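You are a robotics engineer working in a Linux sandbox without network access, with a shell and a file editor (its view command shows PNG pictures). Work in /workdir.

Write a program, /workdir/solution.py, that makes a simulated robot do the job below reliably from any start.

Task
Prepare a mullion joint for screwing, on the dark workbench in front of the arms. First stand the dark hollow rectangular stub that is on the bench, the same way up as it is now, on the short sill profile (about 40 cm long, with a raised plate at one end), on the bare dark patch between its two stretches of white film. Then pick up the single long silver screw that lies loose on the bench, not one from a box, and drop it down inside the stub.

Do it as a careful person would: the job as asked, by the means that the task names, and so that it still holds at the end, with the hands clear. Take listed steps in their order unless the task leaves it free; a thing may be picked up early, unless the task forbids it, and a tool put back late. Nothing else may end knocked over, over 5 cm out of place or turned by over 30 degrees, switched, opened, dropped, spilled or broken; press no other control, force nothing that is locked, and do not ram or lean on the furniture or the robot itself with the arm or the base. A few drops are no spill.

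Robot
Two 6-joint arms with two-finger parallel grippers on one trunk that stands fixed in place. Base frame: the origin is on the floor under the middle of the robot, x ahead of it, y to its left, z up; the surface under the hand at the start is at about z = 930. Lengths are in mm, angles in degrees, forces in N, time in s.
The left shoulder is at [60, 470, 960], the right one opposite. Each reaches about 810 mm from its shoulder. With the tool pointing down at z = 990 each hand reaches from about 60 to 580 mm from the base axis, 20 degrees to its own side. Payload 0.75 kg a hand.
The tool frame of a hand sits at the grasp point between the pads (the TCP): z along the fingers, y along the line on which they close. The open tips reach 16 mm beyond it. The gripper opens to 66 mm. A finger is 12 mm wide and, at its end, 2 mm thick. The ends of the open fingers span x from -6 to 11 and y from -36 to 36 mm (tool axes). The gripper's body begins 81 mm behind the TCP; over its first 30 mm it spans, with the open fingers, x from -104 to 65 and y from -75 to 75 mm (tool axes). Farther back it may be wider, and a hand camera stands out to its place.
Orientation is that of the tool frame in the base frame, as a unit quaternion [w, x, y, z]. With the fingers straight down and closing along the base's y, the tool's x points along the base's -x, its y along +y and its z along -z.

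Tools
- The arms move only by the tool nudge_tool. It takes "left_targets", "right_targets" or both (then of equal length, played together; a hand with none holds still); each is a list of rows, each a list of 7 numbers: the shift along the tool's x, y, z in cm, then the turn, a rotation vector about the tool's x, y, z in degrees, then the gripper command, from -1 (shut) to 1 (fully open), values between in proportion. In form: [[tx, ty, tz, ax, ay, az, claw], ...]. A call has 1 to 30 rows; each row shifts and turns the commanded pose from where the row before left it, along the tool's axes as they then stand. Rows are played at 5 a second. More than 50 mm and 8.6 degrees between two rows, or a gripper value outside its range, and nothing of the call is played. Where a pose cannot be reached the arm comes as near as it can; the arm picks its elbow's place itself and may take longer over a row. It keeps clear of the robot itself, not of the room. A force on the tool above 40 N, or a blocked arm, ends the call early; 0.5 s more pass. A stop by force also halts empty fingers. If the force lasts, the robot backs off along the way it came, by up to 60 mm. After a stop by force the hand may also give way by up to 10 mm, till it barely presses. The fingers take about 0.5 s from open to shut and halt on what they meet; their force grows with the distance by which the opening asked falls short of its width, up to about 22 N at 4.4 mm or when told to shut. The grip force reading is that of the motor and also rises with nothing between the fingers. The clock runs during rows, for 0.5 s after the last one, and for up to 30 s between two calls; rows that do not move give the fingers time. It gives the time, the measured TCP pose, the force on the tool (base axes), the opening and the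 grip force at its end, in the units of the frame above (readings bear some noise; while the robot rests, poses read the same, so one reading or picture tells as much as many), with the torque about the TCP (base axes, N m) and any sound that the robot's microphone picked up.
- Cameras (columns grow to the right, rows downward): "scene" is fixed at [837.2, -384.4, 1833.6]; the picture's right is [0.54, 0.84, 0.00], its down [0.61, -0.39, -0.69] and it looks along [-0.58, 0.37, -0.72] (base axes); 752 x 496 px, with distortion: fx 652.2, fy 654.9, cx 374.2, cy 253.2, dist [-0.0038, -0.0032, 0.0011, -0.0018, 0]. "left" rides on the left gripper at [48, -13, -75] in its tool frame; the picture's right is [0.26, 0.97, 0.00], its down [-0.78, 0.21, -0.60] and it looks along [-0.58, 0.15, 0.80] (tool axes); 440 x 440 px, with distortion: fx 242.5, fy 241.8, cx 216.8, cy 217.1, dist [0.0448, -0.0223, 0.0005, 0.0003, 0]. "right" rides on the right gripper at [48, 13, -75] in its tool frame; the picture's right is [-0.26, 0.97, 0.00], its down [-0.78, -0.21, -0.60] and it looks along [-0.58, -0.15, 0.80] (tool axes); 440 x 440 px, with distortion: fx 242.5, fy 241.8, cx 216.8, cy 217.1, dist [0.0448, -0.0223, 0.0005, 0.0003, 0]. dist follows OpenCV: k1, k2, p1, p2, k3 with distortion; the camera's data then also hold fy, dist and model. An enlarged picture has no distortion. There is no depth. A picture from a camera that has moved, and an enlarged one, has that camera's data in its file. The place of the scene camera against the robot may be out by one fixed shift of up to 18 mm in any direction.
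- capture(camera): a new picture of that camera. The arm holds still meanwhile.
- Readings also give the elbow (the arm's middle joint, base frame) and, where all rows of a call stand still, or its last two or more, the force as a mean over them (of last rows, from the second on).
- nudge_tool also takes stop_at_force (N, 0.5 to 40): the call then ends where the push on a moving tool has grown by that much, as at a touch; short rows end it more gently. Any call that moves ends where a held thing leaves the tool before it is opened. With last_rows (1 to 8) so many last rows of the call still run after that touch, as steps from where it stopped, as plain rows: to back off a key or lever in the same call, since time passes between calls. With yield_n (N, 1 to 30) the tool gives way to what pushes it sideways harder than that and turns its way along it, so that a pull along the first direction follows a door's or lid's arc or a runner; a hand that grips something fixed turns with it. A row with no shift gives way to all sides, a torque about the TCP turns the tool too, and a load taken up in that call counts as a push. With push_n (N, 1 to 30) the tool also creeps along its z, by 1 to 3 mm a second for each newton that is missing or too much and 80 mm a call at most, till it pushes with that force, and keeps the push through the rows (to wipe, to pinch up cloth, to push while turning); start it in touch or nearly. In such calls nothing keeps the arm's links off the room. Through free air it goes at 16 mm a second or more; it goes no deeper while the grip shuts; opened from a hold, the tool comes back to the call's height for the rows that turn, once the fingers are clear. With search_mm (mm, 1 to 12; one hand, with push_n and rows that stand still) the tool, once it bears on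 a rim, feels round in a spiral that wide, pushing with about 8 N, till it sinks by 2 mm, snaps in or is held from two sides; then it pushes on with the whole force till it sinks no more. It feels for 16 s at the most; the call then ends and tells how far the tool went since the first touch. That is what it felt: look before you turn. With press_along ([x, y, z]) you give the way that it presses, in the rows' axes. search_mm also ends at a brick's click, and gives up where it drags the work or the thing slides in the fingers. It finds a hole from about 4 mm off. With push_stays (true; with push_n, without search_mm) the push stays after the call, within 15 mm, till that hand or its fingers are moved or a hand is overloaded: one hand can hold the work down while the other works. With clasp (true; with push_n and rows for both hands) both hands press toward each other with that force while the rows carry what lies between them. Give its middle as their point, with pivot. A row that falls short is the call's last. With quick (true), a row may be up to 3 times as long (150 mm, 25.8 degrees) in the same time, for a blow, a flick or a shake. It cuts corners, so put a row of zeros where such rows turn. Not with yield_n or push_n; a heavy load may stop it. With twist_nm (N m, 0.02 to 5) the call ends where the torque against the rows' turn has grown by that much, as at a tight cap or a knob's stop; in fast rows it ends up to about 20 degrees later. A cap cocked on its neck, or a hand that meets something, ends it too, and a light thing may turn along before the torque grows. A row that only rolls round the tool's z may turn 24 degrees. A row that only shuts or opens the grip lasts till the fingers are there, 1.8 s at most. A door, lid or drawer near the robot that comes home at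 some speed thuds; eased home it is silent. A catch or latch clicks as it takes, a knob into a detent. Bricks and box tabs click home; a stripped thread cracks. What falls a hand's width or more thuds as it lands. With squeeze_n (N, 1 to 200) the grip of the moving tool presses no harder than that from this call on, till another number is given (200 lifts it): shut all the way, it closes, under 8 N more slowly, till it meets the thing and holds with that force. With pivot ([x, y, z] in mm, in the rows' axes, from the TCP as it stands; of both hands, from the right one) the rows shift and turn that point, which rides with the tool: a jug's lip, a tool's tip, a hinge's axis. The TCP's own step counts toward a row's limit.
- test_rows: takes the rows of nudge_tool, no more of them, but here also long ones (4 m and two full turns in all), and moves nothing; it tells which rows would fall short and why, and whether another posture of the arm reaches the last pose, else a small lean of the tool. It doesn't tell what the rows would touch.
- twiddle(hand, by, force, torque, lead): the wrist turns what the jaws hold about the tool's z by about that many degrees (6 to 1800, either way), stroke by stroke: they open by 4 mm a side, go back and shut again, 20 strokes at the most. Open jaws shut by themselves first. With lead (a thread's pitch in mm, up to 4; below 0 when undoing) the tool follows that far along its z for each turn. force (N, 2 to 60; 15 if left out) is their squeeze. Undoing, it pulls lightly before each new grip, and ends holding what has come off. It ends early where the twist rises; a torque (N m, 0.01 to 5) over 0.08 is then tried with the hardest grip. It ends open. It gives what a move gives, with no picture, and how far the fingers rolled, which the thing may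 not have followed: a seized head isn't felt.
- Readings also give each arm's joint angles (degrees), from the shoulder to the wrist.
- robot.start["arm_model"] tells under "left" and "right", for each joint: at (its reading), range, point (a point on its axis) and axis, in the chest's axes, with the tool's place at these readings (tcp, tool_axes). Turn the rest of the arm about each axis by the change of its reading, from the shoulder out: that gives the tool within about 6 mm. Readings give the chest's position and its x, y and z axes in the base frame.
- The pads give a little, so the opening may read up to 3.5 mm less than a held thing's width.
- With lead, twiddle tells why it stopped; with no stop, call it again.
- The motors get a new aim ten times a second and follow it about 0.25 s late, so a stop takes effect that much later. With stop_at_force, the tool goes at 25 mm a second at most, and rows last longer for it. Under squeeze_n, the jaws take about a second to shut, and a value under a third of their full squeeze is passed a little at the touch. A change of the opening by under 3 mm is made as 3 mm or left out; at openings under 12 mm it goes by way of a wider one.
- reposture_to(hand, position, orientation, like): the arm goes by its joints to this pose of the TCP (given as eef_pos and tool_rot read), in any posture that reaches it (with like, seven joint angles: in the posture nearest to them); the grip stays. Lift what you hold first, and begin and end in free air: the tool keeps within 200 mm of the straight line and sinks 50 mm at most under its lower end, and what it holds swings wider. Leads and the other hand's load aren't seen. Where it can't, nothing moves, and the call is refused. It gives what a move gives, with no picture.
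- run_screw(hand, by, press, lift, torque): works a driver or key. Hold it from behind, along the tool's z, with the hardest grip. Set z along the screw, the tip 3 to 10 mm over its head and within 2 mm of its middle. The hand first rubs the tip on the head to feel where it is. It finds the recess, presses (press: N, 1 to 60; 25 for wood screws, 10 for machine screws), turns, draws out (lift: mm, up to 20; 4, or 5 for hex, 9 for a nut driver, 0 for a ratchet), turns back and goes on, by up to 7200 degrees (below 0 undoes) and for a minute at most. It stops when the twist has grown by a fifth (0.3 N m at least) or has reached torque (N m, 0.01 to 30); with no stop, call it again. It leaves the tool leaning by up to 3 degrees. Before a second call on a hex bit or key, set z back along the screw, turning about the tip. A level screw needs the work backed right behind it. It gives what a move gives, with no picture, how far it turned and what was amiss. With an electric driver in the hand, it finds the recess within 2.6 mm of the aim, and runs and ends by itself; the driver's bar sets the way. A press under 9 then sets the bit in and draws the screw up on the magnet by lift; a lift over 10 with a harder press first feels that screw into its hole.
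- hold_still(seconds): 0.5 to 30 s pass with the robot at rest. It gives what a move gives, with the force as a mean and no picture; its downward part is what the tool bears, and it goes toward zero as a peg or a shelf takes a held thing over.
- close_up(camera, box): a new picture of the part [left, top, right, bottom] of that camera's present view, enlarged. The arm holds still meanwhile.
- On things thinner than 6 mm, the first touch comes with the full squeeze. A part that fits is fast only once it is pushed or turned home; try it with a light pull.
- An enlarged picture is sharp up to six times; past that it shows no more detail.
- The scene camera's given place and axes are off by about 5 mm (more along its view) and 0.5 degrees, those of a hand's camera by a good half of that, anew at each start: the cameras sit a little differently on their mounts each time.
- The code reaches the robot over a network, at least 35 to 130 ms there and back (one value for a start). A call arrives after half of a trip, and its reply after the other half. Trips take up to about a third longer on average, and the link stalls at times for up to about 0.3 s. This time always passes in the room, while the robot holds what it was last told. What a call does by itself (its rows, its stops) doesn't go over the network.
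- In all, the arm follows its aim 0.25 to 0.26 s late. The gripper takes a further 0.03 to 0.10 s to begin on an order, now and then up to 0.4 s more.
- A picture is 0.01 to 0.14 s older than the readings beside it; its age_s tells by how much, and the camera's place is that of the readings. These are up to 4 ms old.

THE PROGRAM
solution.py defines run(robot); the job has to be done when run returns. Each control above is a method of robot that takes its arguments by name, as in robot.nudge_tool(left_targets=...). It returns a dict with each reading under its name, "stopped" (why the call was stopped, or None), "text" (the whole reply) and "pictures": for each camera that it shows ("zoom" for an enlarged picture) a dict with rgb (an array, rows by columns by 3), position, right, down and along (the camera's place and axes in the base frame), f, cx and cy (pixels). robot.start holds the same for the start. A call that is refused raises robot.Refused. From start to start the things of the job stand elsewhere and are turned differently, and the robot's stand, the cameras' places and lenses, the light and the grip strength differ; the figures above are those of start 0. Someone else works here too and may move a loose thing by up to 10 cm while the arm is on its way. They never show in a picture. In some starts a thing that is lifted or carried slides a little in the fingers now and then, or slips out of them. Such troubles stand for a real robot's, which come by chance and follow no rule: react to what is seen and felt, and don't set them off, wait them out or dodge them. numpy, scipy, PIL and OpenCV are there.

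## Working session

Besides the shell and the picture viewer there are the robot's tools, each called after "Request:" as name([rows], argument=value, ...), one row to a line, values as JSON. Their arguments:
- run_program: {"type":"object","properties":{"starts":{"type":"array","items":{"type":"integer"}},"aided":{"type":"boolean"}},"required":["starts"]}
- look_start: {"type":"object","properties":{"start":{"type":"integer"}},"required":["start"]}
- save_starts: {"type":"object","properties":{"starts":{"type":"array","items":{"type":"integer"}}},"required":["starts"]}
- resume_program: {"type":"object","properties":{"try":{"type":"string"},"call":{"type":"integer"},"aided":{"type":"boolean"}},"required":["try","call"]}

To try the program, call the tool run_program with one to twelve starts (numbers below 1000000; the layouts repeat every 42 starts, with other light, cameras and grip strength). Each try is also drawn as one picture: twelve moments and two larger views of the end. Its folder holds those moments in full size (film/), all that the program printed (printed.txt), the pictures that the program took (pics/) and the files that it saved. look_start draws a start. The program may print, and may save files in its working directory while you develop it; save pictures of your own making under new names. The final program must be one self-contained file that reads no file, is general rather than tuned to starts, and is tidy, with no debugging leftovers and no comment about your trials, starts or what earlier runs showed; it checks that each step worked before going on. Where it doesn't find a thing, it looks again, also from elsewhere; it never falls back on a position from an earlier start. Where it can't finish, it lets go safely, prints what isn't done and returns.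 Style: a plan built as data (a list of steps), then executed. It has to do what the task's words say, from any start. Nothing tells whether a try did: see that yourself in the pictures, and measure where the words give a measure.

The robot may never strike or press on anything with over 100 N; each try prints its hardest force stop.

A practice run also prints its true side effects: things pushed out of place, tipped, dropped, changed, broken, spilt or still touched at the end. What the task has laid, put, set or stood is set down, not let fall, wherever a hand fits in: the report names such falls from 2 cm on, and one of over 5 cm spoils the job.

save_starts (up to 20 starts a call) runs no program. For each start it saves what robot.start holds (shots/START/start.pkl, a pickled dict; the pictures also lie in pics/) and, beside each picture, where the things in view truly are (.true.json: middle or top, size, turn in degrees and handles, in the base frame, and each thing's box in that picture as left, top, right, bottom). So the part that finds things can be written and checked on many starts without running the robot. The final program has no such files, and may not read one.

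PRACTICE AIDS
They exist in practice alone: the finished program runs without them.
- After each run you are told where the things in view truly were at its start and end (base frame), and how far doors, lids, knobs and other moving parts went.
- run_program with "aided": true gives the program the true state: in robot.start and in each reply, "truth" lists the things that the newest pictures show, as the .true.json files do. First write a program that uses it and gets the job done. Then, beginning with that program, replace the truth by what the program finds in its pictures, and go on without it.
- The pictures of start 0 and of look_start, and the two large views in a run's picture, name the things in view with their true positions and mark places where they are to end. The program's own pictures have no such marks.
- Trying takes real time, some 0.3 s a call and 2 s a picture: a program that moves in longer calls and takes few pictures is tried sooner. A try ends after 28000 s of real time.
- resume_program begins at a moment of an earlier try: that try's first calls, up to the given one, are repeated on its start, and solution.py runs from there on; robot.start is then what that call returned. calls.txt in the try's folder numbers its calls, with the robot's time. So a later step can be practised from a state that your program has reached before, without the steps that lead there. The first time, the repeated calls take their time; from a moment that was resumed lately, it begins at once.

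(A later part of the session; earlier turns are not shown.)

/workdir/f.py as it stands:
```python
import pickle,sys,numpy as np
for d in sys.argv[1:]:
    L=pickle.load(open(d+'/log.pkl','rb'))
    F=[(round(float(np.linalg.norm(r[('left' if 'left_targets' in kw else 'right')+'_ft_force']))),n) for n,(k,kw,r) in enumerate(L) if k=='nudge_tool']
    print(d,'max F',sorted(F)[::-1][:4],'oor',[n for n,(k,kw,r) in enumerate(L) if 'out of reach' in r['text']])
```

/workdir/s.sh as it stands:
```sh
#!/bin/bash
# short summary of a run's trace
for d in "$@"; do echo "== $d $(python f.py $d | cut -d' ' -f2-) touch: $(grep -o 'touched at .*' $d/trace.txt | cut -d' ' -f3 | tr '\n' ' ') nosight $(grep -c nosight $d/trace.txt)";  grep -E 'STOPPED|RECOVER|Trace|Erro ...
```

Request:
run_program(starts=[47,49,50,51,54,55,56,58,59,60,62,30], aided=true)

```text
start 47: the program ran to its end; ended at 100 s after 60 calls; force stops 0; side effects: none; picture: runs/016_start47/film.png
truly, at the start (base frame, mm): grey mullion stub middle [398.0, 214.0, 955.0], turned -130.0 degrees; sill profile top top [550.0, 240.0, 975.0], turned 180.0 degrees; long screw middle [446.0, 49.0, 934.0], turned -24.0 degrees; grey mullion stub bore top [401.0, 217.0, 930.0], turned -130.0 degrees; sill end channel middle [548.0, 354.0, 959.0], slid to 9.0 (shut 0.0, open 20.0); black-topped battery middle [575.0, -473.0, 953.0], turned -95.0 degrees; scrap tin middle [560.0, -330.0, 960.0], turned -180.0 degrees; aluminium scrap middle [560.0, -349.0, 939.0], turned -90.0 degrees; aluminium scrap middle [560.0, -330.0, 939.0], turned -90.0 degrees; short sill profile middle [550.0, 150.0, 952.0], turned 180.0 degrees; front sill screw middle [550.0, 50.0, 964.0], turned 180.0 degrees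; battery charger plug middle [690.0, -637.0, 1060.0], turned -180.0 degrees; grey air screwdriver direction switch middle [560.0, -190.0, 953.0], slid to 0.0 (shut 0.0, open 12.0); second connector far cheek middle [630.0, 481.0, 947.0], slid to 3.2 (shut 0.0, open 3.0)
truly, at the end (base frame, mm): grey mullion stub middle [551.0, 256.0, 1000.0], turned 180.0 degrees; sill profile top top [550.0, 240.0, 975.0], turned 180.0 degrees; long screw middle [545.0, 256.0, 979.0], turned 0.0 degrees; grey mullion stub bore top [555.0, 256.0, 975.0], turned 180.0 degrees; black-topped battery middle [575.0, -473.0, 953.0], turned -95.0 degrees; scrap tin middle [560.0, -330.0, 960.0], turned -180.0 degrees; sill end channel middle [548.0, 354.0, 959.0], slid to 9.0 (shut 0.0, open 20.0); aluminium scrap middle [560.0, -349.0, 939.0], turned -90.0 degrees; aluminium scrap middle [560.0, -330.0, 939.0], turned -90.0 degrees; second connector screw middle [630.0, 500.0, 959.0], turned to 1800.0 degrees (shut 0.0, open 1800.0); second connector far cheek middle [630.0, 481.0, 947.0], slid to 3.2 (shut 0.0, open 3.0); second connector near cheek middle [630.0, 519.0, 947.0], slid to 3.2 (shut 0.0, open 3.0); mullion connector middle [630.0, 500.0, 945.0], turned 180.0 degrees; hand screwdriver middle [645.0, 649.0, 945.0], turned -12.0 degrees; battery charger plug middle [690.0, -637.0, 1060.0], turned -180.0 degrees; grey air screwdriver direction switch middle [560.0, -190.0, 953.0], slid to 0.0 (shut 0.0, open 12.0)
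truly, parts that move: sill end channel slides from 0 (shut) to 20 (open) mm: 9 at the start, 9 to 9 on the way, 9 at the end; grey air screwdriver direction switch slides from 0 (shut) to 12 (open) mm: 0 at the start, 0 to 0 on the way, 0 at the end; second connector far cheek slides from 0 (shut) to 3 (open) mm: 3.2 at the start, 3.2 to 3.2 on the way, 3.2 at the end; second connector screw turns from 0 (shut) to 1800 (open) degrees: 1800 at the start, 1800 to 1800 on the way, 1800 at the end; second connector near cheek slides from 0 (shut) to 3 (open) mm: 3.2 at the start, 3.2 to 3.2 on the way, 3.2 at the end; grey air screwdriver spindle turns from 0 (shut) to 360 (open) degrees: 0 at the start, 0 to 0 on the way, 0 at the end; grey air screwdriver trigger slides from 0 (shut) to 6 (open) mm: -0 at the start, -0 to -0 on the way, -0 at the end
Done: find the sill and the stub
Done: stand the stub on the bare patch
Done: find the screw
Done: drop the screw into the stub
Done: take the hands clear

start 49: the program ran to its end; ended at 104 s after 64 calls; force stops 0; side effects: none; picture: runs/016_start49/film.png
truly, at the start (base frame, mm): grey mullion stub middle [288.0, 188.0, 955.0], turned -72.0 degrees; sill profile top top [550.0, 140.0, 975.0], turned 180.0 degrees; long screw middle [408.0, -62.0, 934.0], turned -4.0 degrees; grey mullion stub bore top [287.0, 192.0, 930.0], turned -72.0 degrees; sill end channel middle [548.0, 254.0, 959.0], slid to 9.0 (shut 0.0, open 20.0); scrap tin middle [560.0, -430.0, 960.0], turned -180.0 degrees; black-topped battery middle [575.0, -573.0, 953.0], turned -95.0 degrees; second connector screw middle [630.0, 400.0, 959.0], turned to 1800.0 degrees (shut 0.0, open 1800.0); second connector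 far cheek middle [630.0, 381.0, 947.0], slid to 3.2 (shut 0.0, open 3.0); short sill profile middle [550.0, 50.0, 952.0], turned 180.0 degrees; mullion connector middle [630.0, 400.0, 945.0], turned 180.0 degrees; second connector near cheek middle [630.0, 419.0, 947.0], slid to 3.2 (shut 0.0, open 3.0)
truly, at the end (base frame, mm): grey mullion stub middle [550.0, 156.0, 1000.0], turned 1.0 degrees; sill profile top top [550.0, 140.0, 975.0], turned 180.0 degrees; long screw middle [544.0, 155.0, 979.0], turned 0.0 degrees; grey mullion stub bore top [546.0, 156.0, 975.0], turned 1.0 degrees; scrap tin middle [560.0, -430.0, 960.0], turned -180.0 degrees; black-topped battery middle [575.0, -573.0, 953.0], turned -95.0 degrees; hand screwdriver middle [645.0, 549.0, 945.0], turned -12.0 degrees; sill end channel middle [548.0, 254.0, 959.0], slid to 9.0 (shut 0.0, open 20.0); second connector screw middle [630.0, 400.0, 959.0], turned to 1800.0 degrees (shut 0.0, open 1800.0); second connector near cheek middle [630.0, 419.0, 947.0], slid to 3.2 (shut 0.0, open 3.0); mullion connector middle [630.0, 400.0, 945.0], turned 180.0 degrees; second connector far cheek middle [630.0, 381.0, 947.0], slid to 3.2 (shut 0.0, open 3.0); grey air screwdriver middle [673.0, -259.0, 947.0], turned 90.0 degrees
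truly, parts that move: sill end channel slides from 0 (shut) to 20 (open) mm: 9 at the start, 9 to 9 on the way, 9 at the end; second connector screw turns from 0 (shut) to 1800 (open) degrees: 1800 at the start, 1800 to 1800 on the way, 1800 at the end; second connector far cheek slides from 0 (shut) to 3 (open) mm: 3.2 at the start, 3.2 to 3.2 on the way, 3.2 at the end; second connector near cheek slides from 0 (shut) to 3 (open) mm: 3.2 at the start, 3.2 to 3.2 on the way, 3.2 at the end; grey air screwdriver direction switch slides from 0 (shut) to 12 (open) mm: 0 at the start, 0 to 0 on the way, 0 at the end; grey air screwdriver spindle turns from 0 (shut) to 360 (open) degrees: 0 at the start, 0 to 0 on the way, 0 at the end; grey air screwdriver trigger slides from 0 (shut) to 6 (open) mm: -0 at the start, -0 to -0 on the way, -0 at the end
Done: find the sill and the stub
Done: stand the stub on the bare patch
Done: find the screw
Done: drop the screw into the stub
Done: take the hands clear

start 50: the program ran to its end; ended at 104 s after 69 calls; force stops 0; side effects: none; picture: runs/016_start50/film.png
truly, at the start (base frame, mm): grey mullion stub middle [309.0, 185.0, 955.0], turned 16.0 degrees; sill profile top top [550.0, 290.0, 975.0], turned 180.0 degrees; long screw middle [439.0, 89.0, 934.0], turned 116.0 degrees; grey mullion stub bore top [305.0, 184.0, 930.0], turned 16.0 degrees; short sill profile middle [550.0, 200.0, 952.0], turned 180.0 degrees; sill end channel middle [548.0, 404.0, 959.0], slid to 9.0 (shut 0.0, open 20.0); black-topped battery middle [575.0, -423.0, 953.0], turned -95.0 degrees; aluminium scrap middle [560.0, -299.0, 939.0], turned -90.0 degrees; scrap tin middle [560.0, -280.0, 960.0],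 turned -180.0 degrees; aluminium scrap middle [560.0, -280.0, 939.0], turned -90.0 degrees; battery charger plug middle [690.0, -587.0, 1060.0], turned -180.0 degrees
truly, at the end (base frame, mm): grey mullion stub middle [550.0, 306.0, 1000.0], turned 0.0 degrees; sill profile top top [550.0, 290.0, 975.0], turned 180.0 degrees; long screw middle [549.0, 305.0, 979.0], turned -180.0 degrees; grey mullion stub bore top [546.0, 306.0, 975.0], turned 0.0 degrees; sill end channel middle [548.0, 404.0, 959.0], slid to 9.0 (shut 0.0, open 20.0); black-topped battery middle [575.0, -423.0, 953.0], turned -95.0 degrees; aluminium scrap middle [560.0, -299.0, 939.0], turned -90.0 degrees; scrap tin middle [560.0, -280.0, 960.0], turned -180.0 degrees; aluminium scrap middle [560.0, -280.0, 939.0], turned -90.0 degrees; second connector screw middle [630.0, 550.0, 959.0], turned to 1800.0 degrees (shut 0.0, open 1800.0); second connector far cheek middle [630.0, 531.0, 947.0], slid to 3.2 (shut 0.0, open 3.0); mullion connector middle [630.0, 550.0, 945.0], turned 180.0 degrees; second connector near cheek middle [630.0, 569.0, 947.0], slid to 3.2 (shut 0.0, open 3.0); battery charger plug middle [690.0, -587.0, 1060.0], turned -180.0 degrees; short sill profile middle [550.0, 200.0, 952.0], turned 180.0 degrees; hand screwdriver middle [645.0, 699.0, 945.0], turned -12.0 degrees
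truly, parts that move: sill end channel slides from 0 (shut) to 20 (open) mm: 9 at the start, 9 to 9 on the way, 9 at the end; second connector screw turns from 0 (shut) to 1800 (open) degrees: 1800 at the start, 1800 to 1800 on the way, 1800 at the end; second connector far cheek slides from 0 (shut) to 3 (open) mm: 3.2 at the start, 3.2 to 3.2 on the way, 3.2 at the end; grey air screwdriver spindle turns from 0 (shut) to 360 (open) degrees: 0 at the start, 0 to 0 on the way, 0 at the end; grey air screwdriver direction switch slides from 0 (shut) to 12 (open) mm: 0 at the start, 0 to 0 on the way, 0 at the end; grey air screwdriver trigger slides from 0 (shut) to 6 (open) mm: -0 at the start, -0 to -0 on the way, -0 at the end; second connector near cheek slides from 0 (shut) to 3 (open) mm: 3.2 at the start, 3.2 to 3.2 on the way, 3.2 at the end
Trying to stand the stub on the bare patch: stopped in row 6 (left hand): the held thing left the tool; the commanded pose is now the measured one
Done: find the sill and the stub
Done: stand the stub on the bare patch
Done: find the screw
Done: drop the screw into the stub
Done: take the hands clear

start 51: the program ran to its end; ended at 163 s after 88 calls; force stops 0; side effects: none; picture: runs/016_start51/film.png
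truly, at the start (base frame, mm): grey mullion stub middle [310.0, 32.0, 955.0], turned 174.0 degrees; sill profile top top [550.0, 40.0, 975.0], turned 180.0 degrees; long screw middle [404.0, -132.0, 934.0], turned -40.0 degrees; grey mullion stub bore top [314.0, 31.0, 930.0], turned 174.0 degrees; sill end channel middle [548.0, 153.0, 959.0], slid to 9.0 (shut 0.0, open 20.0); front sill screw middle [550.0, -150.0, 964.0], turned 180.0 degrees; rear sill screw middle [550.0, -210.0, 964.0], turned 180.0 degrees; short sill profile middle [550.0, -50.0, 952.0], turned 180.0 degrees; grey air screwdriver spindle middle [585.0, -269.0, 951.0], turned to 0.0 degrees (shut 0.0, open 360.0)
truly, at the end (base frame, mm): grey mullion stub middle [550.0, 55.0, 1000.0], turned 175.0 degrees; sill profile top top [550.0, 40.0, 975.0], turned 180.0 degrees; long screw middle [547.0, 54.0, 979.0], turned -5.0 degrees; grey mullion stub bore top [554.0, 54.0, 975.0], turned 175.0 degrees; scrap tin middle [560.0, -530.0, 960.0], turned 180.0 degrees; grey air screwdriver direction switch middle [560.0, -390.0, 953.0], slid to 0.0 (shut 0.0, open 12.0); aluminium scrap middle [560.0, -549.0, 939.0], turned -90.0 degrees; hand screwdriver middle [645.0, 449.0, 945.0], turned -12.0 degrees; grey air screwdriver middle [673.0, -359.0, 947.0], turned 90.0 degrees; black-topped battery middle [574.0, -674.0, 953.0], turned -95.0 degrees; grey air screwdriver trigger middle [624.0, -357.0, 950.0], slid to -0.0 (shut 0.0, open 6.0); rear sill screw middle [550.0, -210.0, 964.0], turned 180.0 degrees; second connector near cheek middle [630.0, 318.0, 947.0], slid to 3.2 (shut 0.0, open 3.0); second connector screw middle [630.0, 300.0, 959.0], turned to 1800.0 degrees (shut 0.0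, open 1800.0); mullion connector middle [630.0, 300.0, 945.0], turned 180.0 degrees; second connector far cheek middle [630.0, 281.0, 947.0], slid to 3.2 (shut 0.0, open 3.0)
truly, parts that move: sill end channel slides from 0 (shut) to 20 (open) mm: 9 at the start, 9 to 9 on the way, 9 at the end; grey air screwdriver spindle turns from 0 (shut) to 360 (open) degrees: 0 at the start, 0 to 0 on the way, 0 at the end; second connector screw turns from 0 (shut) to 1800 (open) degrees: 1800 at the start, 1800 to 1800 on the way, 1800 at the end; second connector far cheek slides from 0 (shut) to 3 (open) mm: 3.2 at the start, 3.2 to 3.2 on the way, 3.2 at the end; second connector near cheek slides from 0 (shut) to 3 (open) mm: 3.2 at the start, 3.2 to 3.2 on the way, 3.2 at the end; grey air screwdriver trigger slides from 0 (shut) to 6 (open) mm: -0 at the start, -0 to -0 on the way, -0 at the end; grey air screwdriver direction switch slides from 0 (shut) to 12 (open) mm: 0 at the start, 0 to 0 on the way, 0 at the end
Done: find the sill and the stub
Done: stand the stub on the bare patch
Done: find the screw
Done: drop the screw into the stub
Done: take the hands clear

start 54: the program ran to its end; ended at 158 s after 103 calls; force stops 0; side effects: stub tipped; picture: runs/016_start54/film.png
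truly, at the start (base frame, mm): grey mullion stub middle [315.0, 138.0, 955.0], turned 6.0 degrees; sill profile top top [550.0, 190.0, 975.0], turned 180.0 degrees; long screw middle [410.0, 13.0, 934.0], turned 55.0 degrees; grey mullion stub bore top [311.0, 138.0, 930.0], turned 6.0 degrees; scrap tin middle [560.0, -380.0, 960.0], turned -180.0 degrees; black-topped battery middle [575.0, -523.0, 953.0], turned -95.0 degrees; sill end channel middle [548.0, 304.0, 959.0], slid to 9.0 (shut 0.0, open 20.0); short sill profile middle [550.0, 100.0, 952.0], turned 180.0 degrees; grey air screwdriver direction switch middle [560.0, -240.0, 953.0], slid to 0.0 (shut 0.0, open 12.0); front sill screw middle [550.0, 0.0, 964.0], turned 180.0 degrees; rear sill screw middle [550.0, -60.0, 964.0], turned 180.0 degrees; grey air screwdriver middle [673.0, -209.0, 947.0], turned 90.0 degrees
truly, at the end (base frame, mm): grey mullion stub middle [552.0, 203.0, 1000.0], turned 179.0 degrees; sill profile top top [550.0, 190.0, 975.0], turned 180.0 degrees; long screw middle [556.0, 202.0, 979.0], turned 178.0 degrees; grey mullion stub bore top [556.0, 203.0, 1025.0], turned 179.0 degrees; scrap tin middle [560.0, -380.0, 960.0], turned -180.0 degrees; black-topped battery middle [575.0, -523.0, 953.0], turned -95.0 degrees; sill end channel middle [548.0, 304.0, 959.0], slid to 9.0 (shut 0.0, open 20.0); second connector screw middle [630.0, 450.0, 959.0], turned to 1800.0 degrees (shut 0.0, open 1800.0); hand screwdriver middle [645.0, 599.0, 945.0], turned -12.0 degrees; second connector near cheek middle [630.0, 469.0, 947.0], slid to 3.2 (shut 0.0, open 3.0); second connector far cheek middle [630.0, 431.0, 947.0], slid to 3.2 (shut 0.0, open 3.0); mullion connector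 middle [630.0, 450.0, 945.0], turned 180.0 degrees; grey air screwdriver direction switch middle [560.0, -240.0, 953.0], slid to 0.0 (shut 0.0, open 12.0); grey air screwdriver middle [673.0, -209.0, 947.0], turned 90.0 degrees
truly, parts that move: sill end channel slides from 0 (shut) to 20 (open) mm: 9 at the start, 9 to 9 on the way, 9 at the end; grey air screwdriver direction switch slides from 0 (shut) to 12 (open) mm: 0 at the start, 0 to 0 on the way, 0 at the end; second connector screw turns from 0 (shut) to 1800 (open) degrees: 1800 at the start, 1800 to 1800 on the way, 1800 at the end; second connector near cheek slides from 0 (shut) to 3 (open) mm: 3.2 at the start, 3.2 to 3.2 on the way, 3.2 at the end; second connector far cheek slides from 0 (shut) to 3 (open) mm: 3.2 at the start, 3.2 to 3.2 on the way, 3.2 at the end; grey air screwdriver spindle turns from 0 (shut) to 360 (open) degrees: 0 at the start, 0 to 0 on the way, 0 at the end; grey air screwdriver trigger slides from 0 (shut) to 6 (open) mm: -0 at the start, -0 to -0 on the way, -0 at the end; spray bottle trigger turns from 0 (shut) to 20 (open) degrees: -0 at the start, -0 to -0 on the way, -0 at the end
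Trying to stand the stub on the bare patch: stopped in row 5 (left hand): the held thing left the tool; the commanded pose is now the measured one
Done: find the sill and the stub
Done: stand the stub on the bare patch
Done: find the screw
Done: drop the screw into the stub
Done: take the hands clear

start 55: the program ran to its end; ended at 96 s after 63 calls; force stops 0; side effects: none; picture: runs/016_start55/film.png
truly, at the start (base frame, mm): grey mullion stub middle [356.0, 58.0, 955.0], turned 97.0 degrees; sill profile top top [550.0, 240.0, 975.0], turned 180.0 degrees; long screw middle [430.0, 58.0, 934.0], turned -17.0 degrees; grey mullion stub bore top [356.0, 54.0, 930.0], turned 97.0 degrees; black-topped battery middle [575.0, -473.0, 953.0], turned -95.0 degrees; short sill profile middle [550.0, 150.0, 952.0], turned 180.0 degrees; scrap tin middle [560.0, -330.0, 960.0], turned -180.0 degrees; sill end channel middle [548.0, 354.0, 959.0], slid to 9.0 (shut 0.0, open 20.0); front sill screw middle [550.0, 50.0, 964.0], turned 180.0 degrees; rear sill screw middle [550.0, -10.0, 964.0], turned 180.0 degrees; grey air screwdriver direction switch middle [560.0, -190.0, 953.0], slid to 0.0 (shut 0.0, open 12.0); battery charger plug middle [690.0, -637.0, 1060.0], turned -180.0 degrees
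truly, at the end (base frame, mm): grey mullion stub middle [552.0, 256.0, 1000.0], turned -180.0 degrees; sill profile top top [550.0, 240.0, 975.0], turned 180.0 degrees; long screw middle [555.0, 255.0, 979.0], turned 0.0 degrees; grey mullion stub bore top [556.0, 256.0, 975.0], turned -180.0 degrees; black-topped battery middle [575.0, -473.0, 953.0], turned -95.0 degrees; sill end channel middle [548.0, 354.0, 959.0], slid to 9.0 (shut 0.0, open 20.0); scrap tin middle [560.0, -330.0, 960.0], turned -180.0 degrees; second connector screw middle [630.0, 500.0, 959.0], turned to 1800.0 degrees (shut 0.0, open 1800.0); second connector far cheek middle [630.0, 481.0, 947.0], slid to 3.2 (shut 0.0, open 3.0); second connector near cheek middle [630.0, 519.0, 947.0], slid to 3.2 (shut 0.0, open 3.0); mullion connector middle [630.0, 500.0, 945.0], turned 180.0 degrees; hand screwdriver middle [645.0, 649.0, 945.0], turned -12.0 degrees; grey air screwdriver direction switch middle [560.0, -190.0, 953.0], slid to 0.0 (shut 0.0, open 12.0); battery charger plug middle [690.0, -637.0, 1060.0], turned -180.0 degrees
truly, parts that move: sill end channel slides from 0 (shut) to 20 (open) mm: 9 at the start, 9 to 9 on the way, 9 at the end; grey air screwdriver direction switch slides from 0 (shut) to 12 (open) mm: 0 at the start, 0 to 0 on the way, 0 at the end; second connector screw turns from 0 (shut) to 1800 (open) degrees: 1800 at the start, 1800 to 1800 on the way, 1800 at the end; second connector far cheek slides from 0 (shut) to 3 (open) mm: 3.2 at the start, 3.2 to 3.2 on the way, 3.2 at the end; second connector near cheek slides from 0 (shut) to 3 (open) mm: 3.2 at the start, 3.2 to 3.2 on the way, 3.2 at the end; grey air screwdriver spindle turns from 0 (shut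) to 360 (open) degrees: 0 at the start, 0 to 0 on the way, 0 at the end; grey air screwdriver trigger slides from 0 (shut) to 6 (open) mm: -0 at the start, -0 to -0 on the way, -0 at the end; spray bottle trigger turns from 0 (shut) to 20 (open) degrees: -0 at the start, -0 to -0 on the way, -0 at the end
Done: find the sill and the stub
Done: stand the stub on the bare patch
Done: find the screw
Done: drop the screw into the stub
Done: take the hands clear

start 56: the program ran to its end; ended at 147 s after 75 calls; force stops 0; side effects: none; picture: runs/016_start56/film.png
truly, at the start (base frame, mm): grey mullion stub middle [331.0, -11.0, 955.0], turned -109.0 degrees; sill profile top top [600.0, 90.0, 975.0], turned 180.0 degrees; long screw middle [480.0, -97.0, 934.0], turned 106.0 degrees; grey mullion stub bore top [332.0, -7.0, 930.0], turned -109.0 degrees; rear sill screw middle [600.0, -160.0, 964.0], turned 180.0 degrees; front sill screw middle [600.0, -100.0, 964.0], turned 180.0 degrees; sill end channel middle [598.0, 204.0, 959.0], slid to 9.0 (shut 0.0, open 20.0); short sill profile middle [600.0, 0.0, 952.0], turned 180.0 degrees; grey air screwdriver spindle middle [635.0, -219.0, 951.0], turned to 0.0 degrees (shut 0.0, open 360.0)
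truly, at the end (base frame, mm): grey mullion stub middle [604.0, 101.0, 1000.0], turned -5.0 degrees; long screw middle [604.0, 109.0, 977.0], turned 165.0 degrees; grey mullion stub bore top [600.0, 102.0, 975.0], turned -5.0 degrees; scrap tin middle [610.0, -480.0, 960.0], turned -180.0 degrees; grey air screwdriver direction switch middle [610.0, -340.0, 953.0], slid to 0.0 (shut 0.0, open 12.0); black-topped battery middle [625.0, -623.0, 953.0], turned -95.0 degrees; grey air screwdriver middle [723.0, -309.0, 947.0], turned 90.0 degrees
truly, parts that move: sill end channel slides from 0 (shut) to 20 (open) mm: 9 at the start, 9 to 9 on the way, 9 at the end; grey air screwdriver spindle turns from 0 (shut) to 360 (open) degrees: 0 at the start, 0 to 0 on the way, 0 at the end; second connector screw turns from 0 (shut) to 1800 (open) degrees: 1800 at the start, 1800 to 1800 on the way, 1800 at the end; second connector near cheek slides from 0 (shut) to 3 (open) mm: 3.2 at the start, 3.2 to 3.2 on the way, 3.2 at the end; second connector far cheek slides from 0 (shut) to 3 (open) mm: 3.2 at the start, 3.2 to 3.2 on the way, 3.2 at the end; grey air screwdriver direction switch slides from 0 (shut) to 12 (open) mm: 0 at the start, 0 to 0 on the way, 0 at the end; grey air screwdriver trigger slides from 0 (shut) to 6 (open) mm: -0 at the start, -0 to -0 on the way, -0 at the end
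Done: find the sill and the stub
Done: stand the stub on the bare patch
Done: find the screw
Done: drop the screw into the stub
Done: take the hands clear

start 58: the program ran to its end; ended at 173 s after 128 calls; force stops 0; side effects: none; picture: runs/016_start58/film.png
truly, at the start (base frame, mm): grey mullion stub middle [387.0, 315.0, 955.0], turned -162.0 degrees; sill profile top top [550.0, 240.0, 975.0], turned 180.0 degrees; long screw middle [453.0, 48.0, 934.0], turned 119.0 degrees; grey mullion stub bore top [391.0, 316.0, 930.0], turned -162.0 degrees; sill end channel middle [548.0, 354.0, 959.0], slid to 9.0 (shut 0.0, open 20.0); black-topped battery middle [575.0, -473.0, 953.0], turned -95.0 degrees; scrap tin middle [560.0, -330.0, 960.0], turned -180.0 degrees; aluminium scrap middle [560.0, -349.0, 939.0], turned -90.0 degrees; short sill profile middle [550.0, 150.0, 952.0], turned 180.0 degrees; second connector screw middle [630.0, 500.0, 959.0], turned to 1800.0 degrees (shut 0.0, open 1800.0); second connector far cheek middle [630.0, 481.0, 947.0], slid to 3.2 (shut 0.0, open 3.0); mullion connector middle [630.0, 500.0, 945.0], turned 180.0 degrees; second connector near cheek middle [630.0, 519.0, 947.0], slid to 3.2 (shut 0.0, open 3.0); battery charger plug middle [690.0, -637.0, 1060.0], turned -180.0 degrees; grey air screwdriver direction switch middle [560.0, -190.0, 953.0], slid to 0.0 (shut 0.0, open 12.0); front sill screw middle [550.0, 50.0, 964.0], turned 180.0 degrees
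truly, at the end (base frame, mm): grey mullion stub middle [547.0, 257.0, 1000.0], turned -180.0 degrees; sill profile top top [550.0, 240.0, 975.0], turned 180.0 degrees; long screw middle [453.0, 48.0, 934.0], turned 119.0 degrees; grey mullion stub bore top [551.0, 257.0, 975.0], turned -180.0 degrees; black-topped battery middle [575.0, -473.0, 953.0], turned -95.0 degrees; sill end channel middle [548.0, 354.0, 959.0], slid to 9.0 (shut 0.0, open 20.0); scrap tin middle [560.0, -330.0, 960.0], turned -180.0 degrees; aluminium scrap middle [560.0, -349.0, 939.0], turned -90.0 degrees; second connector screw middle [630.0, 500.0, 959.0], turned to 1800.0 degrees (shut 0.0, open 1800.0); mullion connector middle [630.0, 500.0, 945.0], turned 180.0 degrees; hand screwdriver middle [645.0, 649.0, 945.0], turned -12.0 degrees; battery charger plug middle [690.0, -637.0, 1060.0], turned -180.0 degrees; grey air screwdriver direction switch middle [560.0, -190.0, 953.0], slid to 0.0 (shut 0.0, open 12.0)
truly, parts that move: sill end channel slides from 0 (shut) to 20 (open) mm: 9 at the start, 9 to 9 on the way, 9 at the end; second connector screw turns from 0 (shut) to 1800 (open) degrees: 1800 at the start, 1800 to 1800 on the way, 1800 at the end; second connector far cheek slides from 0 (shut) to 3 (open) mm: 3.2 at the start, 3.2 to 3.2 on the way, 3.2 at the end; second connector near cheek slides from 0 (shut) to 3 (open) mm: 3.2 at the start, 3.2 to 3.2 on the way, 3.2 at the end; grey air screwdriver direction switch slides from 0 (shut) to 12 (open) mm: 0 at the start, 0 to 0 on the way, 0 at the end; grey air screwdriver spindle turns from 0 (shut) to 360 (open) degrees: 0 at the start, 0 to 0 on the way, 0 at the end; grey air screwdriver trigger slides from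 0 (shut) to 6 (open) mm: -0 at the start, -0 to -0 on the way, -0 at the end
Trying to drop the screw into the stub: the screw is not to be seen where it was
Trying to drop the screw into the stub: the screw is not to be seen where it was
Trying to drop the screw into the stub: the screw is not to be seen where it was
Trying to drop the screw into the stub: the screw is not to be seen where it was
Trying to drop the screw into the stub: the screw is not to be seen where it was
Trying to drop the screw into the stub: the screw is not to be seen where it was
Trying to drop the screw into the stub: the screw is not to be seen where it was
Done: find the sill and the stub
Done: stand the stub on the bare patch
NOT DONE: find the screw
NOT DONE: drop the screw into the stub
Done: take the hands clear

start 59: the program ran to its end; ended at 105 s after 64 calls; force stops 0; side effects: none; picture: runs/016_start59/film.png
truly, at the start (base frame, mm): grey mullion stub middle [366.0, 138.0, 955.0], turned 132.0 degrees; sill profile top top [550.0, 240.0, 975.0], turned 180.0 degrees; long screw middle [446.0, 28.0, 934.0], turned 104.0 degrees; grey mullion stub bore top [369.0, 135.0, 930.0], turned 132.0 degrees; sill end channel middle [548.0, 354.0, 959.0], slid to 9.0 (shut 0.0, open 20.0); black-topped battery middle [575.0, -473.0, 953.0], turned -95.0 degrees; short sill profile middle [550.0, 150.0, 952.0], turned 180.0 degrees; scrap tin middle [560.0, -330.0, 960.0], turned -180.0 degrees; aluminium scrap middle [560.0, -311.0, 939.0], turned -90.0 degrees; front sill screw middle [550.0, 50.0, 964.0], turned 180.0 degrees; rear sill screw middle [550.0, -10.0, 964.0], turned 180.0 degrees; battery charger plug middle [690.0, -637.0, 1060.0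], turned -180.0 degrees; grey air screwdriver direction switch middle [560.0, -190.0, 953.0], slid to 0.0 (shut 0.0, open 12.0); second connector far cheek middle [630.0, 481.0, 947.0], slid to 3.2 (shut 0.0, open 3.0); second connector screw middle [630.0, 500.0, 959.0], turned to 1800.0 degrees (shut 0.0, open 1800.0); mullion connector middle [630.0, 500.0, 945.0], turned 180.0 degrees
truly, at the end (base frame, mm): grey mullion stub middle [552.0, 252.0, 1000.0], turned 180.0 degrees; sill profile top top [550.0, 240.0, 975.0], turned 180.0 degrees; long screw middle [553.0, 253.0, 979.0], turned 180.0 degrees; grey mullion stub bore top [556.0, 252.0, 975.0], turned 180.0 degrees; black-topped battery middle [575.0, -473.0, 953.0], turned -95.0 degrees; sill end channel middle [548.0, 354.0, 959.0], slid to 9.0 (shut 0.0, open 20.0); scrap tin middle [560.0, -330.0, 960.0], turned -180.0 degrees; aluminium scrap middle [560.0, -311.0, 939.0], turned -90.0 degrees; second connector screw middle [630.0, 500.0, 959.0], turned to 1800.0 degrees (shut 0.0, open 1800.0); second connector far cheek middle [630.0, 481.0, 947.0], slid to 3.2 (shut 0.0, open 3.0); second connector near cheek middle [630.0, 519.0, 947.0], slid to 3.2 (shut 0.0, open 3.0); mullion connector middle [630.0, 500.0, 945.0], turned 180.0 degrees; hand screwdriver middle [645.0, 649.0, 945.0], turned -12.0 degrees; battery charger plug middle [690.0, -637.0, 1060.0], turned -180.0 degrees; grey air screwdriver direction switch middle [560.0, -190.0, 953.0], slid to 0.0 (shut 0.0, open 12.0)
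truly, parts that move: sill end channel slides from 0 (shut) to 20 (open) mm: 9 at the start, 9 to 9 on the way, 9 at the end; grey air screwdriver direction switch slides from 0 (shut) to 12 (open) mm: 0 at the start, 0 to 0 on the way, 0 at the end; second connector far cheek slides from 0 (shut) to 3 (open) mm: 3.2 at the start, 3.2 to 3.2 on the way, 3.2 at the end; second connector screw turns from 0 (shut) to 1800 (open) degrees: 1800 at the start, 1800 to 1800 on the way, 1800 at the end; second connector near cheek slides from 0 (shut) to 3 (open) mm: 3.2 at the start, 3.2 to 3.2 on the way, 3.2 at the end; grey air screwdriver spindle turns from 0 (shut) to 360 (open) degrees: 0 at the start, 0 to 0 on the way, 0 at the end; grey air screwdriver trigger slides from 0 (shut) to 6 (open) mm: -0 at the start, -0 to -0 on the way, -0 at the end
Done: find the sill and the stub
Done: stand the stub on the bare patch
Done: find the screw
Done: drop the screw into the stub
Done: take the hands clear

start 60: the program ran to its end; ended at 185 s after 102 calls; force stops 0; side effects: none; picture: runs/016_start60/film.png
truly, at the start (base frame, mm): grey mullion stub middle [398.0, 120.0, 955.0], turned 163.0 degrees; sill profile top top [600.0, 90.0, 975.0], turned 180.0 degrees; long screw middle [491.0, -96.0, 934.0], turned 40.0 degrees; grey mullion stub bore top [402.0, 119.0, 930.0], turned 163.0 degrees; sill end channel middle [598.0, 204.0, 959.0], slid to 9.0 (shut 0.0, open 20.0); scrap tin middle [610.0, -480.0, 960.0], turned -180.0 degrees; aluminium scrap middle [610.0, -480.0, 939.0], turned -90.0 degrees; aluminium scrap middle [610.0, -461.0, 939.0], turned -90.0 degrees; aluminium scrap middle [610.0, -499.0, 939.0], turned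 -90.0 degrees; grey air screwdriver direction switch middle [610.0, -340.0, 953.0], slid to 0.0 (shut 0.0, open 12.0); black-topped battery middle [625.0, -623.0, 953.0], turned -95.0 degrees; short sill profile middle [600.0, 0.0, 952.0], turned 180.0 degrees; grey air screwdriver middle [723.0, -309.0, 947.0], turned 90.0 degrees
truly, at the end (base frame, mm): grey mullion stub middle [597.0, 107.0, 1000.0], turned 175.0 degrees; sill profile top top [600.0, 90.0, 975.0], turned 180.0 degrees; long screw middle [607.0, 109.0, 979.0], turned 178.0 degrees; grey mullion stub bore top [601.0, 107.0, 975.0], turned 175.0 degrees; scrap tin middle [610.0, -480.0, 960.0], turned -180.0 degrees; aluminium scrap middle [610.0, -461.0, 939.0], turned -90.0 degrees; aluminium scrap middle [610.0, -480.0, 939.0], turned -90.0 degrees; aluminium scrap middle [610.0, -499.0, 939.0], turned -90.0 degrees; grey air screwdriver direction switch middle [610.0, -340.0, 953.0], slid to 0.0 (shut 0.0, open 12.0); hand screwdriver middle [695.0, 499.0, 945.0], turned -12.0 degrees; black-topped battery middle [625.0, -623.0, 953.0], turned -95.0 degrees; second connector screw middle [680.0, 350.0, 959.0], turned to 1800.0 degrees (shut 0.0, open 1800.0); second connector near cheek middle [680.0, 369.0, 947.0], slid to 3.2 (shut 0.0, open 3.0); sill end channel middle [598.0, 204.0, 959.0], slid to 9.0 (shut 0.0, open 20.0); grey air screwdriver middle [723.0, -309.0, 947.0], turned 90.0 degrees
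truly, parts that move: sill end channel slides from 0 (shut) to 20 (open) mm: 9 at the start, 9 to 9 on the way, 9 at the end; grey air screwdriver direction switch slides from 0 (shut) to 12 (open) mm: 0 at the start, 0 to 0 on the way, 0 at the end; second connector far cheek slides from 0 (shut) to 3 (open) mm: 3.2 at the start, 3.2 to 3.2 on the way, 3.2 at the end; second connector screw turns from 0 (shut) to 1800 (open) degrees: 1800 at the start, 1800 to 1800 on the way, 1800 at the end; grey air screwdriver spindle turns from 0 (shut) to 360 (open) degrees: 0 at the start, 0 to 0 on the way, 0 at the end; grey air screwdriver trigger slides from 0 (shut) to 6 (open) mm: -0 at the start, -0 to -0 on the way, -0 at the end; second connector near cheek slides from 0 (shut) to 3 (open) mm: 3.2 at the start, 3.2 to 3.2 on the way, 3.2 at the end
Done: find the sill and the stub
Done: stand the stub on the bare patch
Done: find the screw
Done: drop the screw into the stub
Done: take the hands clear

start 62: the program ran to its end; ended at 124 s after 68 calls; force stops 0; side effects: none; picture: runs/016_start62/film.png
truly, at the start (base frame, mm): grey mullion stub middle [421.0, 157.0, 955.0], turned -111.0 degrees; sill profile top top [600.0, 90.0, 975.0], turned 180.0 degrees; long screw middle [486.0, -105.0, 934.0], turned -80.0 degrees; grey mullion stub bore top [422.0, 161.0, 930.0], turned -111.0 degrees; sill end channel middle [598.0, 204.0, 959.0], slid to 9.0 (shut 0.0, open 20.0); scrap tin middle [610.0, -480.0, 960.0], turned -180.0 degrees; grey air screwdriver direction switch middle [610.0, -340.0, 953.0], slid to 0.0 (shut 0.0, open 12.0); short sill profile middle [600.0, 0.0, 952.0], turned 180.0 degrees; black-topped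 battery middle [625.0, -623.0, 953.0], turned -95.0 degrees; grey air screwdriver middle [723.0, -309.0, 947.0], turned 90.0 degrees; front sill screw middle [600.0, -100.0, 964.0], turned 180.0 degrees
truly, at the end (base frame, mm): grey mullion stub middle [604.0, 102.0, 1000.0], turned -5.0 degrees; sill profile top top [600.0, 90.0, 975.0], turned 180.0 degrees; long screw middle [598.0, 103.0, 979.0], turned -6.0 degrees; scrap tin middle [610.0, -480.0, 960.0], turned -180.0 degrees; grey air screwdriver direction switch middle [610.0, -340.0, 953.0], slid to 0.0 (shut 0.0, open 12.0); black-topped battery middle [625.0, -623.0, 953.0], turned -95.0 degrees; grey air screwdriver middle [723.0, -309.0, 947.0], turned 90.0 degrees
truly, parts that move: sill end channel slides from 0 (shut) to 20 (open) mm: 9 at the start, 9 to 9 on the way, 9 at the end; grey air screwdriver direction switch slides from 0 (shut) to 12 (open) mm: 0 at the start, 0 to 0 on the way, 0 at the end; second connector screw turns from 0 (shut) to 1800 (open) degrees: 1800 at the start, 1800 to 1800 on the way, 1800 at the end; second connector near cheek slides from 0 (shut) to 3 (open) mm: 3.2 at the start, 3.2 to 3.2 on the way, 3.2 at the end; second connector far cheek slides from 0 (shut) to 3 (open) mm: 3.2 at the start, 3.2 to 3.2 on the way, 3.2 at the end; grey air screwdriver trigger slides from 0 (shut) to 6 (open) mm: -0 at the start, -0 to -0 on the way, -0 at the end
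Done: find the sill and the stub
Done: stand the stub on the bare patch
Done: find the screw
Done: drop the screw into the stub
Done: take the hands clear

start 30: the program ran to its end; ended at 196 s after 107 calls; force stops 0; side effects: none; picture: runs/016_start30/film.png
truly, at the start (base frame, mm): grey mullion stub middle [354.0, 105.0, 955.0], turned -132.0 degrees; sill profile top top [550.0, 40.0, 975.0], turned 180.0 degrees; long screw middle [461.0, -128.0, 934.0], turned -90.0 degrees; grey mullion stub bore top [357.0, 108.0, 930.0], turned -132.0 degrees; sill end channel middle [548.0, 154.0, 959.0], slid to 9.0 (shut 0.0, open 20.0); scrap tin middle [560.0, -530.0, 960.0], turned -180.0 degrees; grey air screwdriver direction switch middle [560.0, -390.0, 953.0], slid to 0.0 (shut 0.0, open 12.0); aluminium scrap middle [560.0, -549.0, 939.0], turned -90.0 degrees; grey air screwdriver middle [673.0, -359.0, 947.0], turned 90.0 degrees; black-topped battery middle [575.0, -673.0, 953.0], turned -95.0 degrees; second connector screw middle [630.0, 300.0, 959.0], turned to 1800.0 degrees (shut 0.0, open 1800.0); short sill profile middle [550.0, -50.0, 952.0], turned 180.0 degrees; grey air screwdriver trigger middle [624.0, -356.0, 950.0], slid to -0.0 (shut 0.0, open 6.0); second connector far cheek middle [630.0, 281.0, 947.0], slid to 3.2 (shut 0.0, open 3.0); grey air screwdriver spindle middle [585.0, -269.0, 951.0], turned to 0.0 degrees (shut 0.0, open 360.0); rear sill screw middle [550.0, -210.0, 964.0], turned 180.0 degrees
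truly, at the end (base frame, mm): grey mullion stub middle [553.0, 54.0, 1000.0], turned -5.0 degrees; sill profile top top [550.0, 40.0, 975.0], turned 180.0 degrees; long screw middle [565.0, 52.0, 978.0], turned -1.0 degrees; grey mullion stub bore top [549.0, 55.0, 975.0], turned -5.0 degrees; scrap tin middle [560.0, -530.0, 960.0], turned -180.0 degrees; grey air screwdriver direction switch middle [560.0, -390.0, 953.0], slid to 0.0 (shut 0.0, open 12.0); aluminium scrap middle [560.0, -549.0, 939.0], turned -90.0 degrees; grey air screwdriver middle [673.0, -359.0, 947.0], turned 90.0 degrees; black-topped battery middle [575.0, -673.0, 953.0], turned -95.0 degrees; grey air screwdriver trigger middle [624.0, -356.0, 950.0], slid to -0.0 (shut 0.0, open 6.0); grey air screwdriver spindle middle [585.0, -269.0, 951.0], turned to 0.0 degrees (shut 0.0, open 360.0); rear sill screw middle [550.0, -210.0, 964.0], turned 180.0 degrees
truly, parts that move: sill end channel slides from 0 (shut) to 20 (open) mm: 9 at the start, 9 to 9 on the way, 9 at the end; grey air screwdriver direction switch slides from 0 (shut) to 12 (open) mm: 0 at the start, 0 to 0 on the way, 0 at the end; second connector screw turns from 0 (shut) to 1800 (open) degrees: 1800 at the start, 1800 to 1800 on the way, 1800 at the end; grey air screwdriver trigger slides from 0 (shut) to 6 (open) mm: -0 at the start, -0 to -0 on the way, -0 at the end; second connector far cheek slides from 0 (shut) to 3 (open) mm: 3.2 at the start, 3.2 to 3.2 on the way, 3.2 at the end; grey air screwdriver spindle turns from 0 (shut) to 360 (open) degrees: 0 at the start, 0 to 0 on the way, 0 at the end; second connector near cheek slides from 0 (shut) to 3 (open) mm: 3.2 at the start, 3.2 to 3.2 on the way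, 3.2 at the end; spray bottle trigger turns from 0 (shut) to 20 (open) degrees: -0 at the start, -0 to -0 on the way, -0 at the end
Done: find the sill and the stub
Done: stand the stub on the bare patch
Done: find the screw
Done: drop the screw into the stub
Done: take the hands clear
```

```bash
cd /workdir && ./s.sh runs/016_start* && grep -nE 'truth|STOPPED|RECOVER|leg|grip|SET_DOWN|PICK|touched|nosight' runs/016_start54/trace.txt | cut -d: -f2- | head -70
```

```text
== runs/016_start30 max F [(30, 97), (28, 82), (26, 39), (26, 36)] oor [] touch: 0.3 -0.2 -0.6 0.1  nosight 0
== runs/016_start47 max F [(31, 36), (29, 53), (28, 56), (28, 38)] oor [] touch: -1.1 2.0  nosight 1
== runs/016_start49 max F [(25, 54), (25, 23), (25, 21), (23, 31)] oor [] touch: -0.1 1.4  nosight 0
== runs/016_start50 max F [(28, 41), (28, 33), (26, 46), (26, 34)] oor [] touch: 0.7 0.9  nosight 0
 20  27.8 STOPPED stopped in row 6 (left hand): the held thing left the tool; the commanded pose is now the me
 20  27.8 RECOVER
== runs/016_start51 max F [(33, 33), (30, 76), (30, 27), (29, 32)] oor [] touch: 23.5 1.5 2.9  nosight 0
== runs/016_start54 max F [(28, 93), (28, 55), (27, 40), (26, 62)] oor [] touch: -10.5 -3.5 -0.0  nosight 0
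 21  34.6 STOPPED stopped in row 5 (left hand): the held thing left the tool; the commanded pose is now the me
 21  34.6 RECOVER
== runs/016_start55 max F [(27, 51), (26, 54), (26, 34), (25, 60)] oor [] touch: 1.2 0.5  nosight 1
== runs/016_start56 max F [(30, 32), (27, 74), (25, 30), (25, 9)] oor [] touch: -0.1 0.9  nosight 1
== runs/016_start58 max F [(25, 28), (25, 20), (24, 22), (24, 21)] oor [] touch: 5.6  nosight 0
 38  53.3 RECOVER
 48  68.8 RECOVER
 66  91.9 RECOVER
 80 110.2 RECOVER
 94 125.9 RECOVER
112 147.7 RECOVER
126 166.1 RECOVER
== runs/016_start59 max F [(32, 42), (30, 44), (30, 40), (30, 38)] oor [] touch: 0.1 -0.4  nosight 0
== runs/016_start60 max F [(27, 80), (26, 95), (26, 93), (26, 25)] oor [] touch: 12.8 1.1 -0.4 0.7  nosight 1
== runs/016_start62 max F [(24, 47), (23, 27), (23, 19), (21, 45)] oor [] touch: 0.2 0.8  nosight 0
  1   0.0       truth  stub [315.0, 138.0, 955.0] 6.0 tilt 0
  1   0.0       truth screw [410.0, 13.0, 934.0] 55.0 tilt 0
  3   5.6       truth  stub [315.0, 138.0, 955.0] 6.0 tilt 0
  3   5.6       truth screw [410.0, 13.0, 934.0] 55.0 tilt 0
  6   5.6 PICK_UP stub
  6   5.6   leg stub left cost 7.2 [0.0 0.0 -22.0 | 0.0 25.0 0.0] 66.0 [-5.0 0.0 50.0 y-90.0]
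  9  15.6       truth  stub [315.0, 138.0, 955.0] 6.0 tilt 0
  9  15.6       truth screw [410.0, 13.0, 934.0] 55.0 tilt 0
 11  18.9       truth  stub [315.0, 138.0, 955.0] 6.0 tilt 0
 11  18.9       truth screw [410.0, 13.0, 934.0] 55.0 tilt 0
 13  21.5       truth  stub [315.0, 138.0, 955.0] 6.0 tilt 0
 13  21.5       truth screw [410.0, 13.0, 934.0] 55.0 tilt 0
 15  25.2       truth  stub [315.0, 138.0, 955.0] 6.0 tilt 0
 15  25.2       truth screw [410.0, 13.0, 934.0] 55.0 tilt 0
 15  25.2   leg stub left cost 5.8 [0.0 0.0 -22.0 | 0.0 25.0 0.0] 66.0 [-5.0 0.0 50.0 y-90.0]
 15  25.2     grip 66.0 -> 65.9 [295.1 134.7 1037.3 | 6.6 25.5 -0.3]
 19  31.1     grip 0 -> 53.3 [310.6 136.5 957.0 | 5.7 24.9 -0.1]
 20  32.6 SET_DOWN stub
 21  34.6 STOPPED stopped in row 5 (left hand): the held thing left the tool; the commanded pose is now the measured one
 21  34.6 RECOVER
 22  35.7     grip 12.0 -> 11.9 [315.4 137.6 1027.3 | 5.5 24.6 0.1]
 24  39.7     grip 66.0 -> 65.9 [302.0 137.7 1105.5 | 5.9 24.7 -0.4]
 25  39.7       truth  stub [314.0, 136.0, 955.0] 6.0 tilt 0
 25  39.7       truth screw [410.0, 13.0, 934.0] 55.0 tilt 0
 25  39.7 PICK_UP stub
 25  39.7   leg stub left cost 6.0 [0.0 0.0 -22.0 | 0.0 25.0 0.0] 66.0 [-5.0 0.0 50.0 y-90.0]
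 27  43.2       truth  stub [314.0, 136.0, 955.0] 6.0 tilt 0
 27  43.2       truth screw [410.0, 13.0, 934.0] 55.0 tilt 0
 27  43.2   leg stub left cost 5.8 [0.0 0.0 -22.0 | 0.0 25.0 0.0] 66.0 [-5.0 0.0 50.0 y-90.0]
 27  43.2     grip 66.0 -> 65.9 [294.0 132.2 1035.1 | 6.4 24.7 -0.5]
 30  48.8     grip 0 -> 53.3 [307.9 134.4 958.5 | 5.9 25.1 -0.1]
 31  50.3 SET_DOWN stub
 49  69.6   touched at -10.5
 50  70.6     grip 66.0 -> 65.2 [546.3 205.0 993.6 | -0.5 25.9 0.4]
 51  73.8     grip 66.0 -> 65.9 [530.7 206.6 1071.9 | -0.2 26.0 0.4]
 52  73.8       truth  stub [565.0, 203.0, 1000.0] 179.0 tilt 180
 52  73.8       truth screw [410.0, 13.0, 934.0] 55.0 tilt 0
 52  73.8 PICK_UP stub
 52  73.8   leg stub left cost 5.8 [0.0 0.0 -22.0 | 180.0 30.0 0.0] 66.0 [-5.0 0.0 50.0 y90.0]
 54  75.8       truth  stub [565.0, 203.0, 1000.0] 179.0 tilt 180
 54  75.8       truth screw [410.0, 13.0, 934.0] 55.0 tilt 0
 54  75.8   leg stub left cost 5.8 [0.0 0.0 -22.0 | 180.0 30.0 0.0] 66.0 [-5.0 0.0 50.0 y90.0]
 54  75.8     grip 66.0 -> 65.9 [543.7 199.5 1069.2 | -1.2 29.4 0.8]
 59  82.7     grip 0 -> 53.3 [561.5 201.2 1008.7 | -0.6 30.3 -0.2]
 60  84.1 SET_DOWN stub
 69  92.1   touched at -3.5
 70  93.2     grip 66.0 -> 65.9 [545.5 202.4 998.3 | -0.6 30.3 0.5]
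 71  96.2     grip 66.0 -> 65.9 [528.5 202.4 1077.7 | -0.3 30.5 0.2]
 72  96.2       truth  stub [552.0, 203.0, 1000.0] 179.0 tilt 180
 72  96.2       truth screw [410.0, 13.0, 934.0] 55.0 tilt 0
 72  96.2 PICK_UP screw
 72  96.2   leg screw left cost 16.4 [5.7 2.5 14.3 | -156.0 30.0 0.0] 28 None
 75 105.0       truth  stub [552.0, 203.0, 1000.0] 179.0 tilt 180
 75 105.0       truth screw [410.0, 13.0, 934.0] 55.0 tilt 0
 76 105.0   leg screw left cost 14.5 [6.1 1.3 14.3 | -168.0 30.0 0.0] 28 None
 77 106.5     grip 28 -> 28.1 [421.5 38.0 1014.0 | -101.9 29.0 -0.4]
 88 120.0   touched at -0.0
 89 121.1     grip 0 -> 2.9 [408.7 17.8 947.8 | -113.2 30.6 0.0]
 94 138.5       truth  stub [552.0, 203.0, 1000.0] 179.0 tilt 180
 94 138.5       truth screw [537.0, 204.0, 1094.0] 179.0 tilt 2
 98 144.8     grip 13 -> 13.0 [542.2 200.2 1033.9 | -1.0 30.1 0.2]
100 148.8     grip 66.0 -> 65.5 [524.4 200.8 1108.0 | -0.8 29.6 -0.1]
101 148.8       truth  stub [552.0, 203.0, 1000.0] 179.0 tilt 180
101 148.8       truth screw [556.0, 202.0, 979.0] 178.0 tilt 0
```

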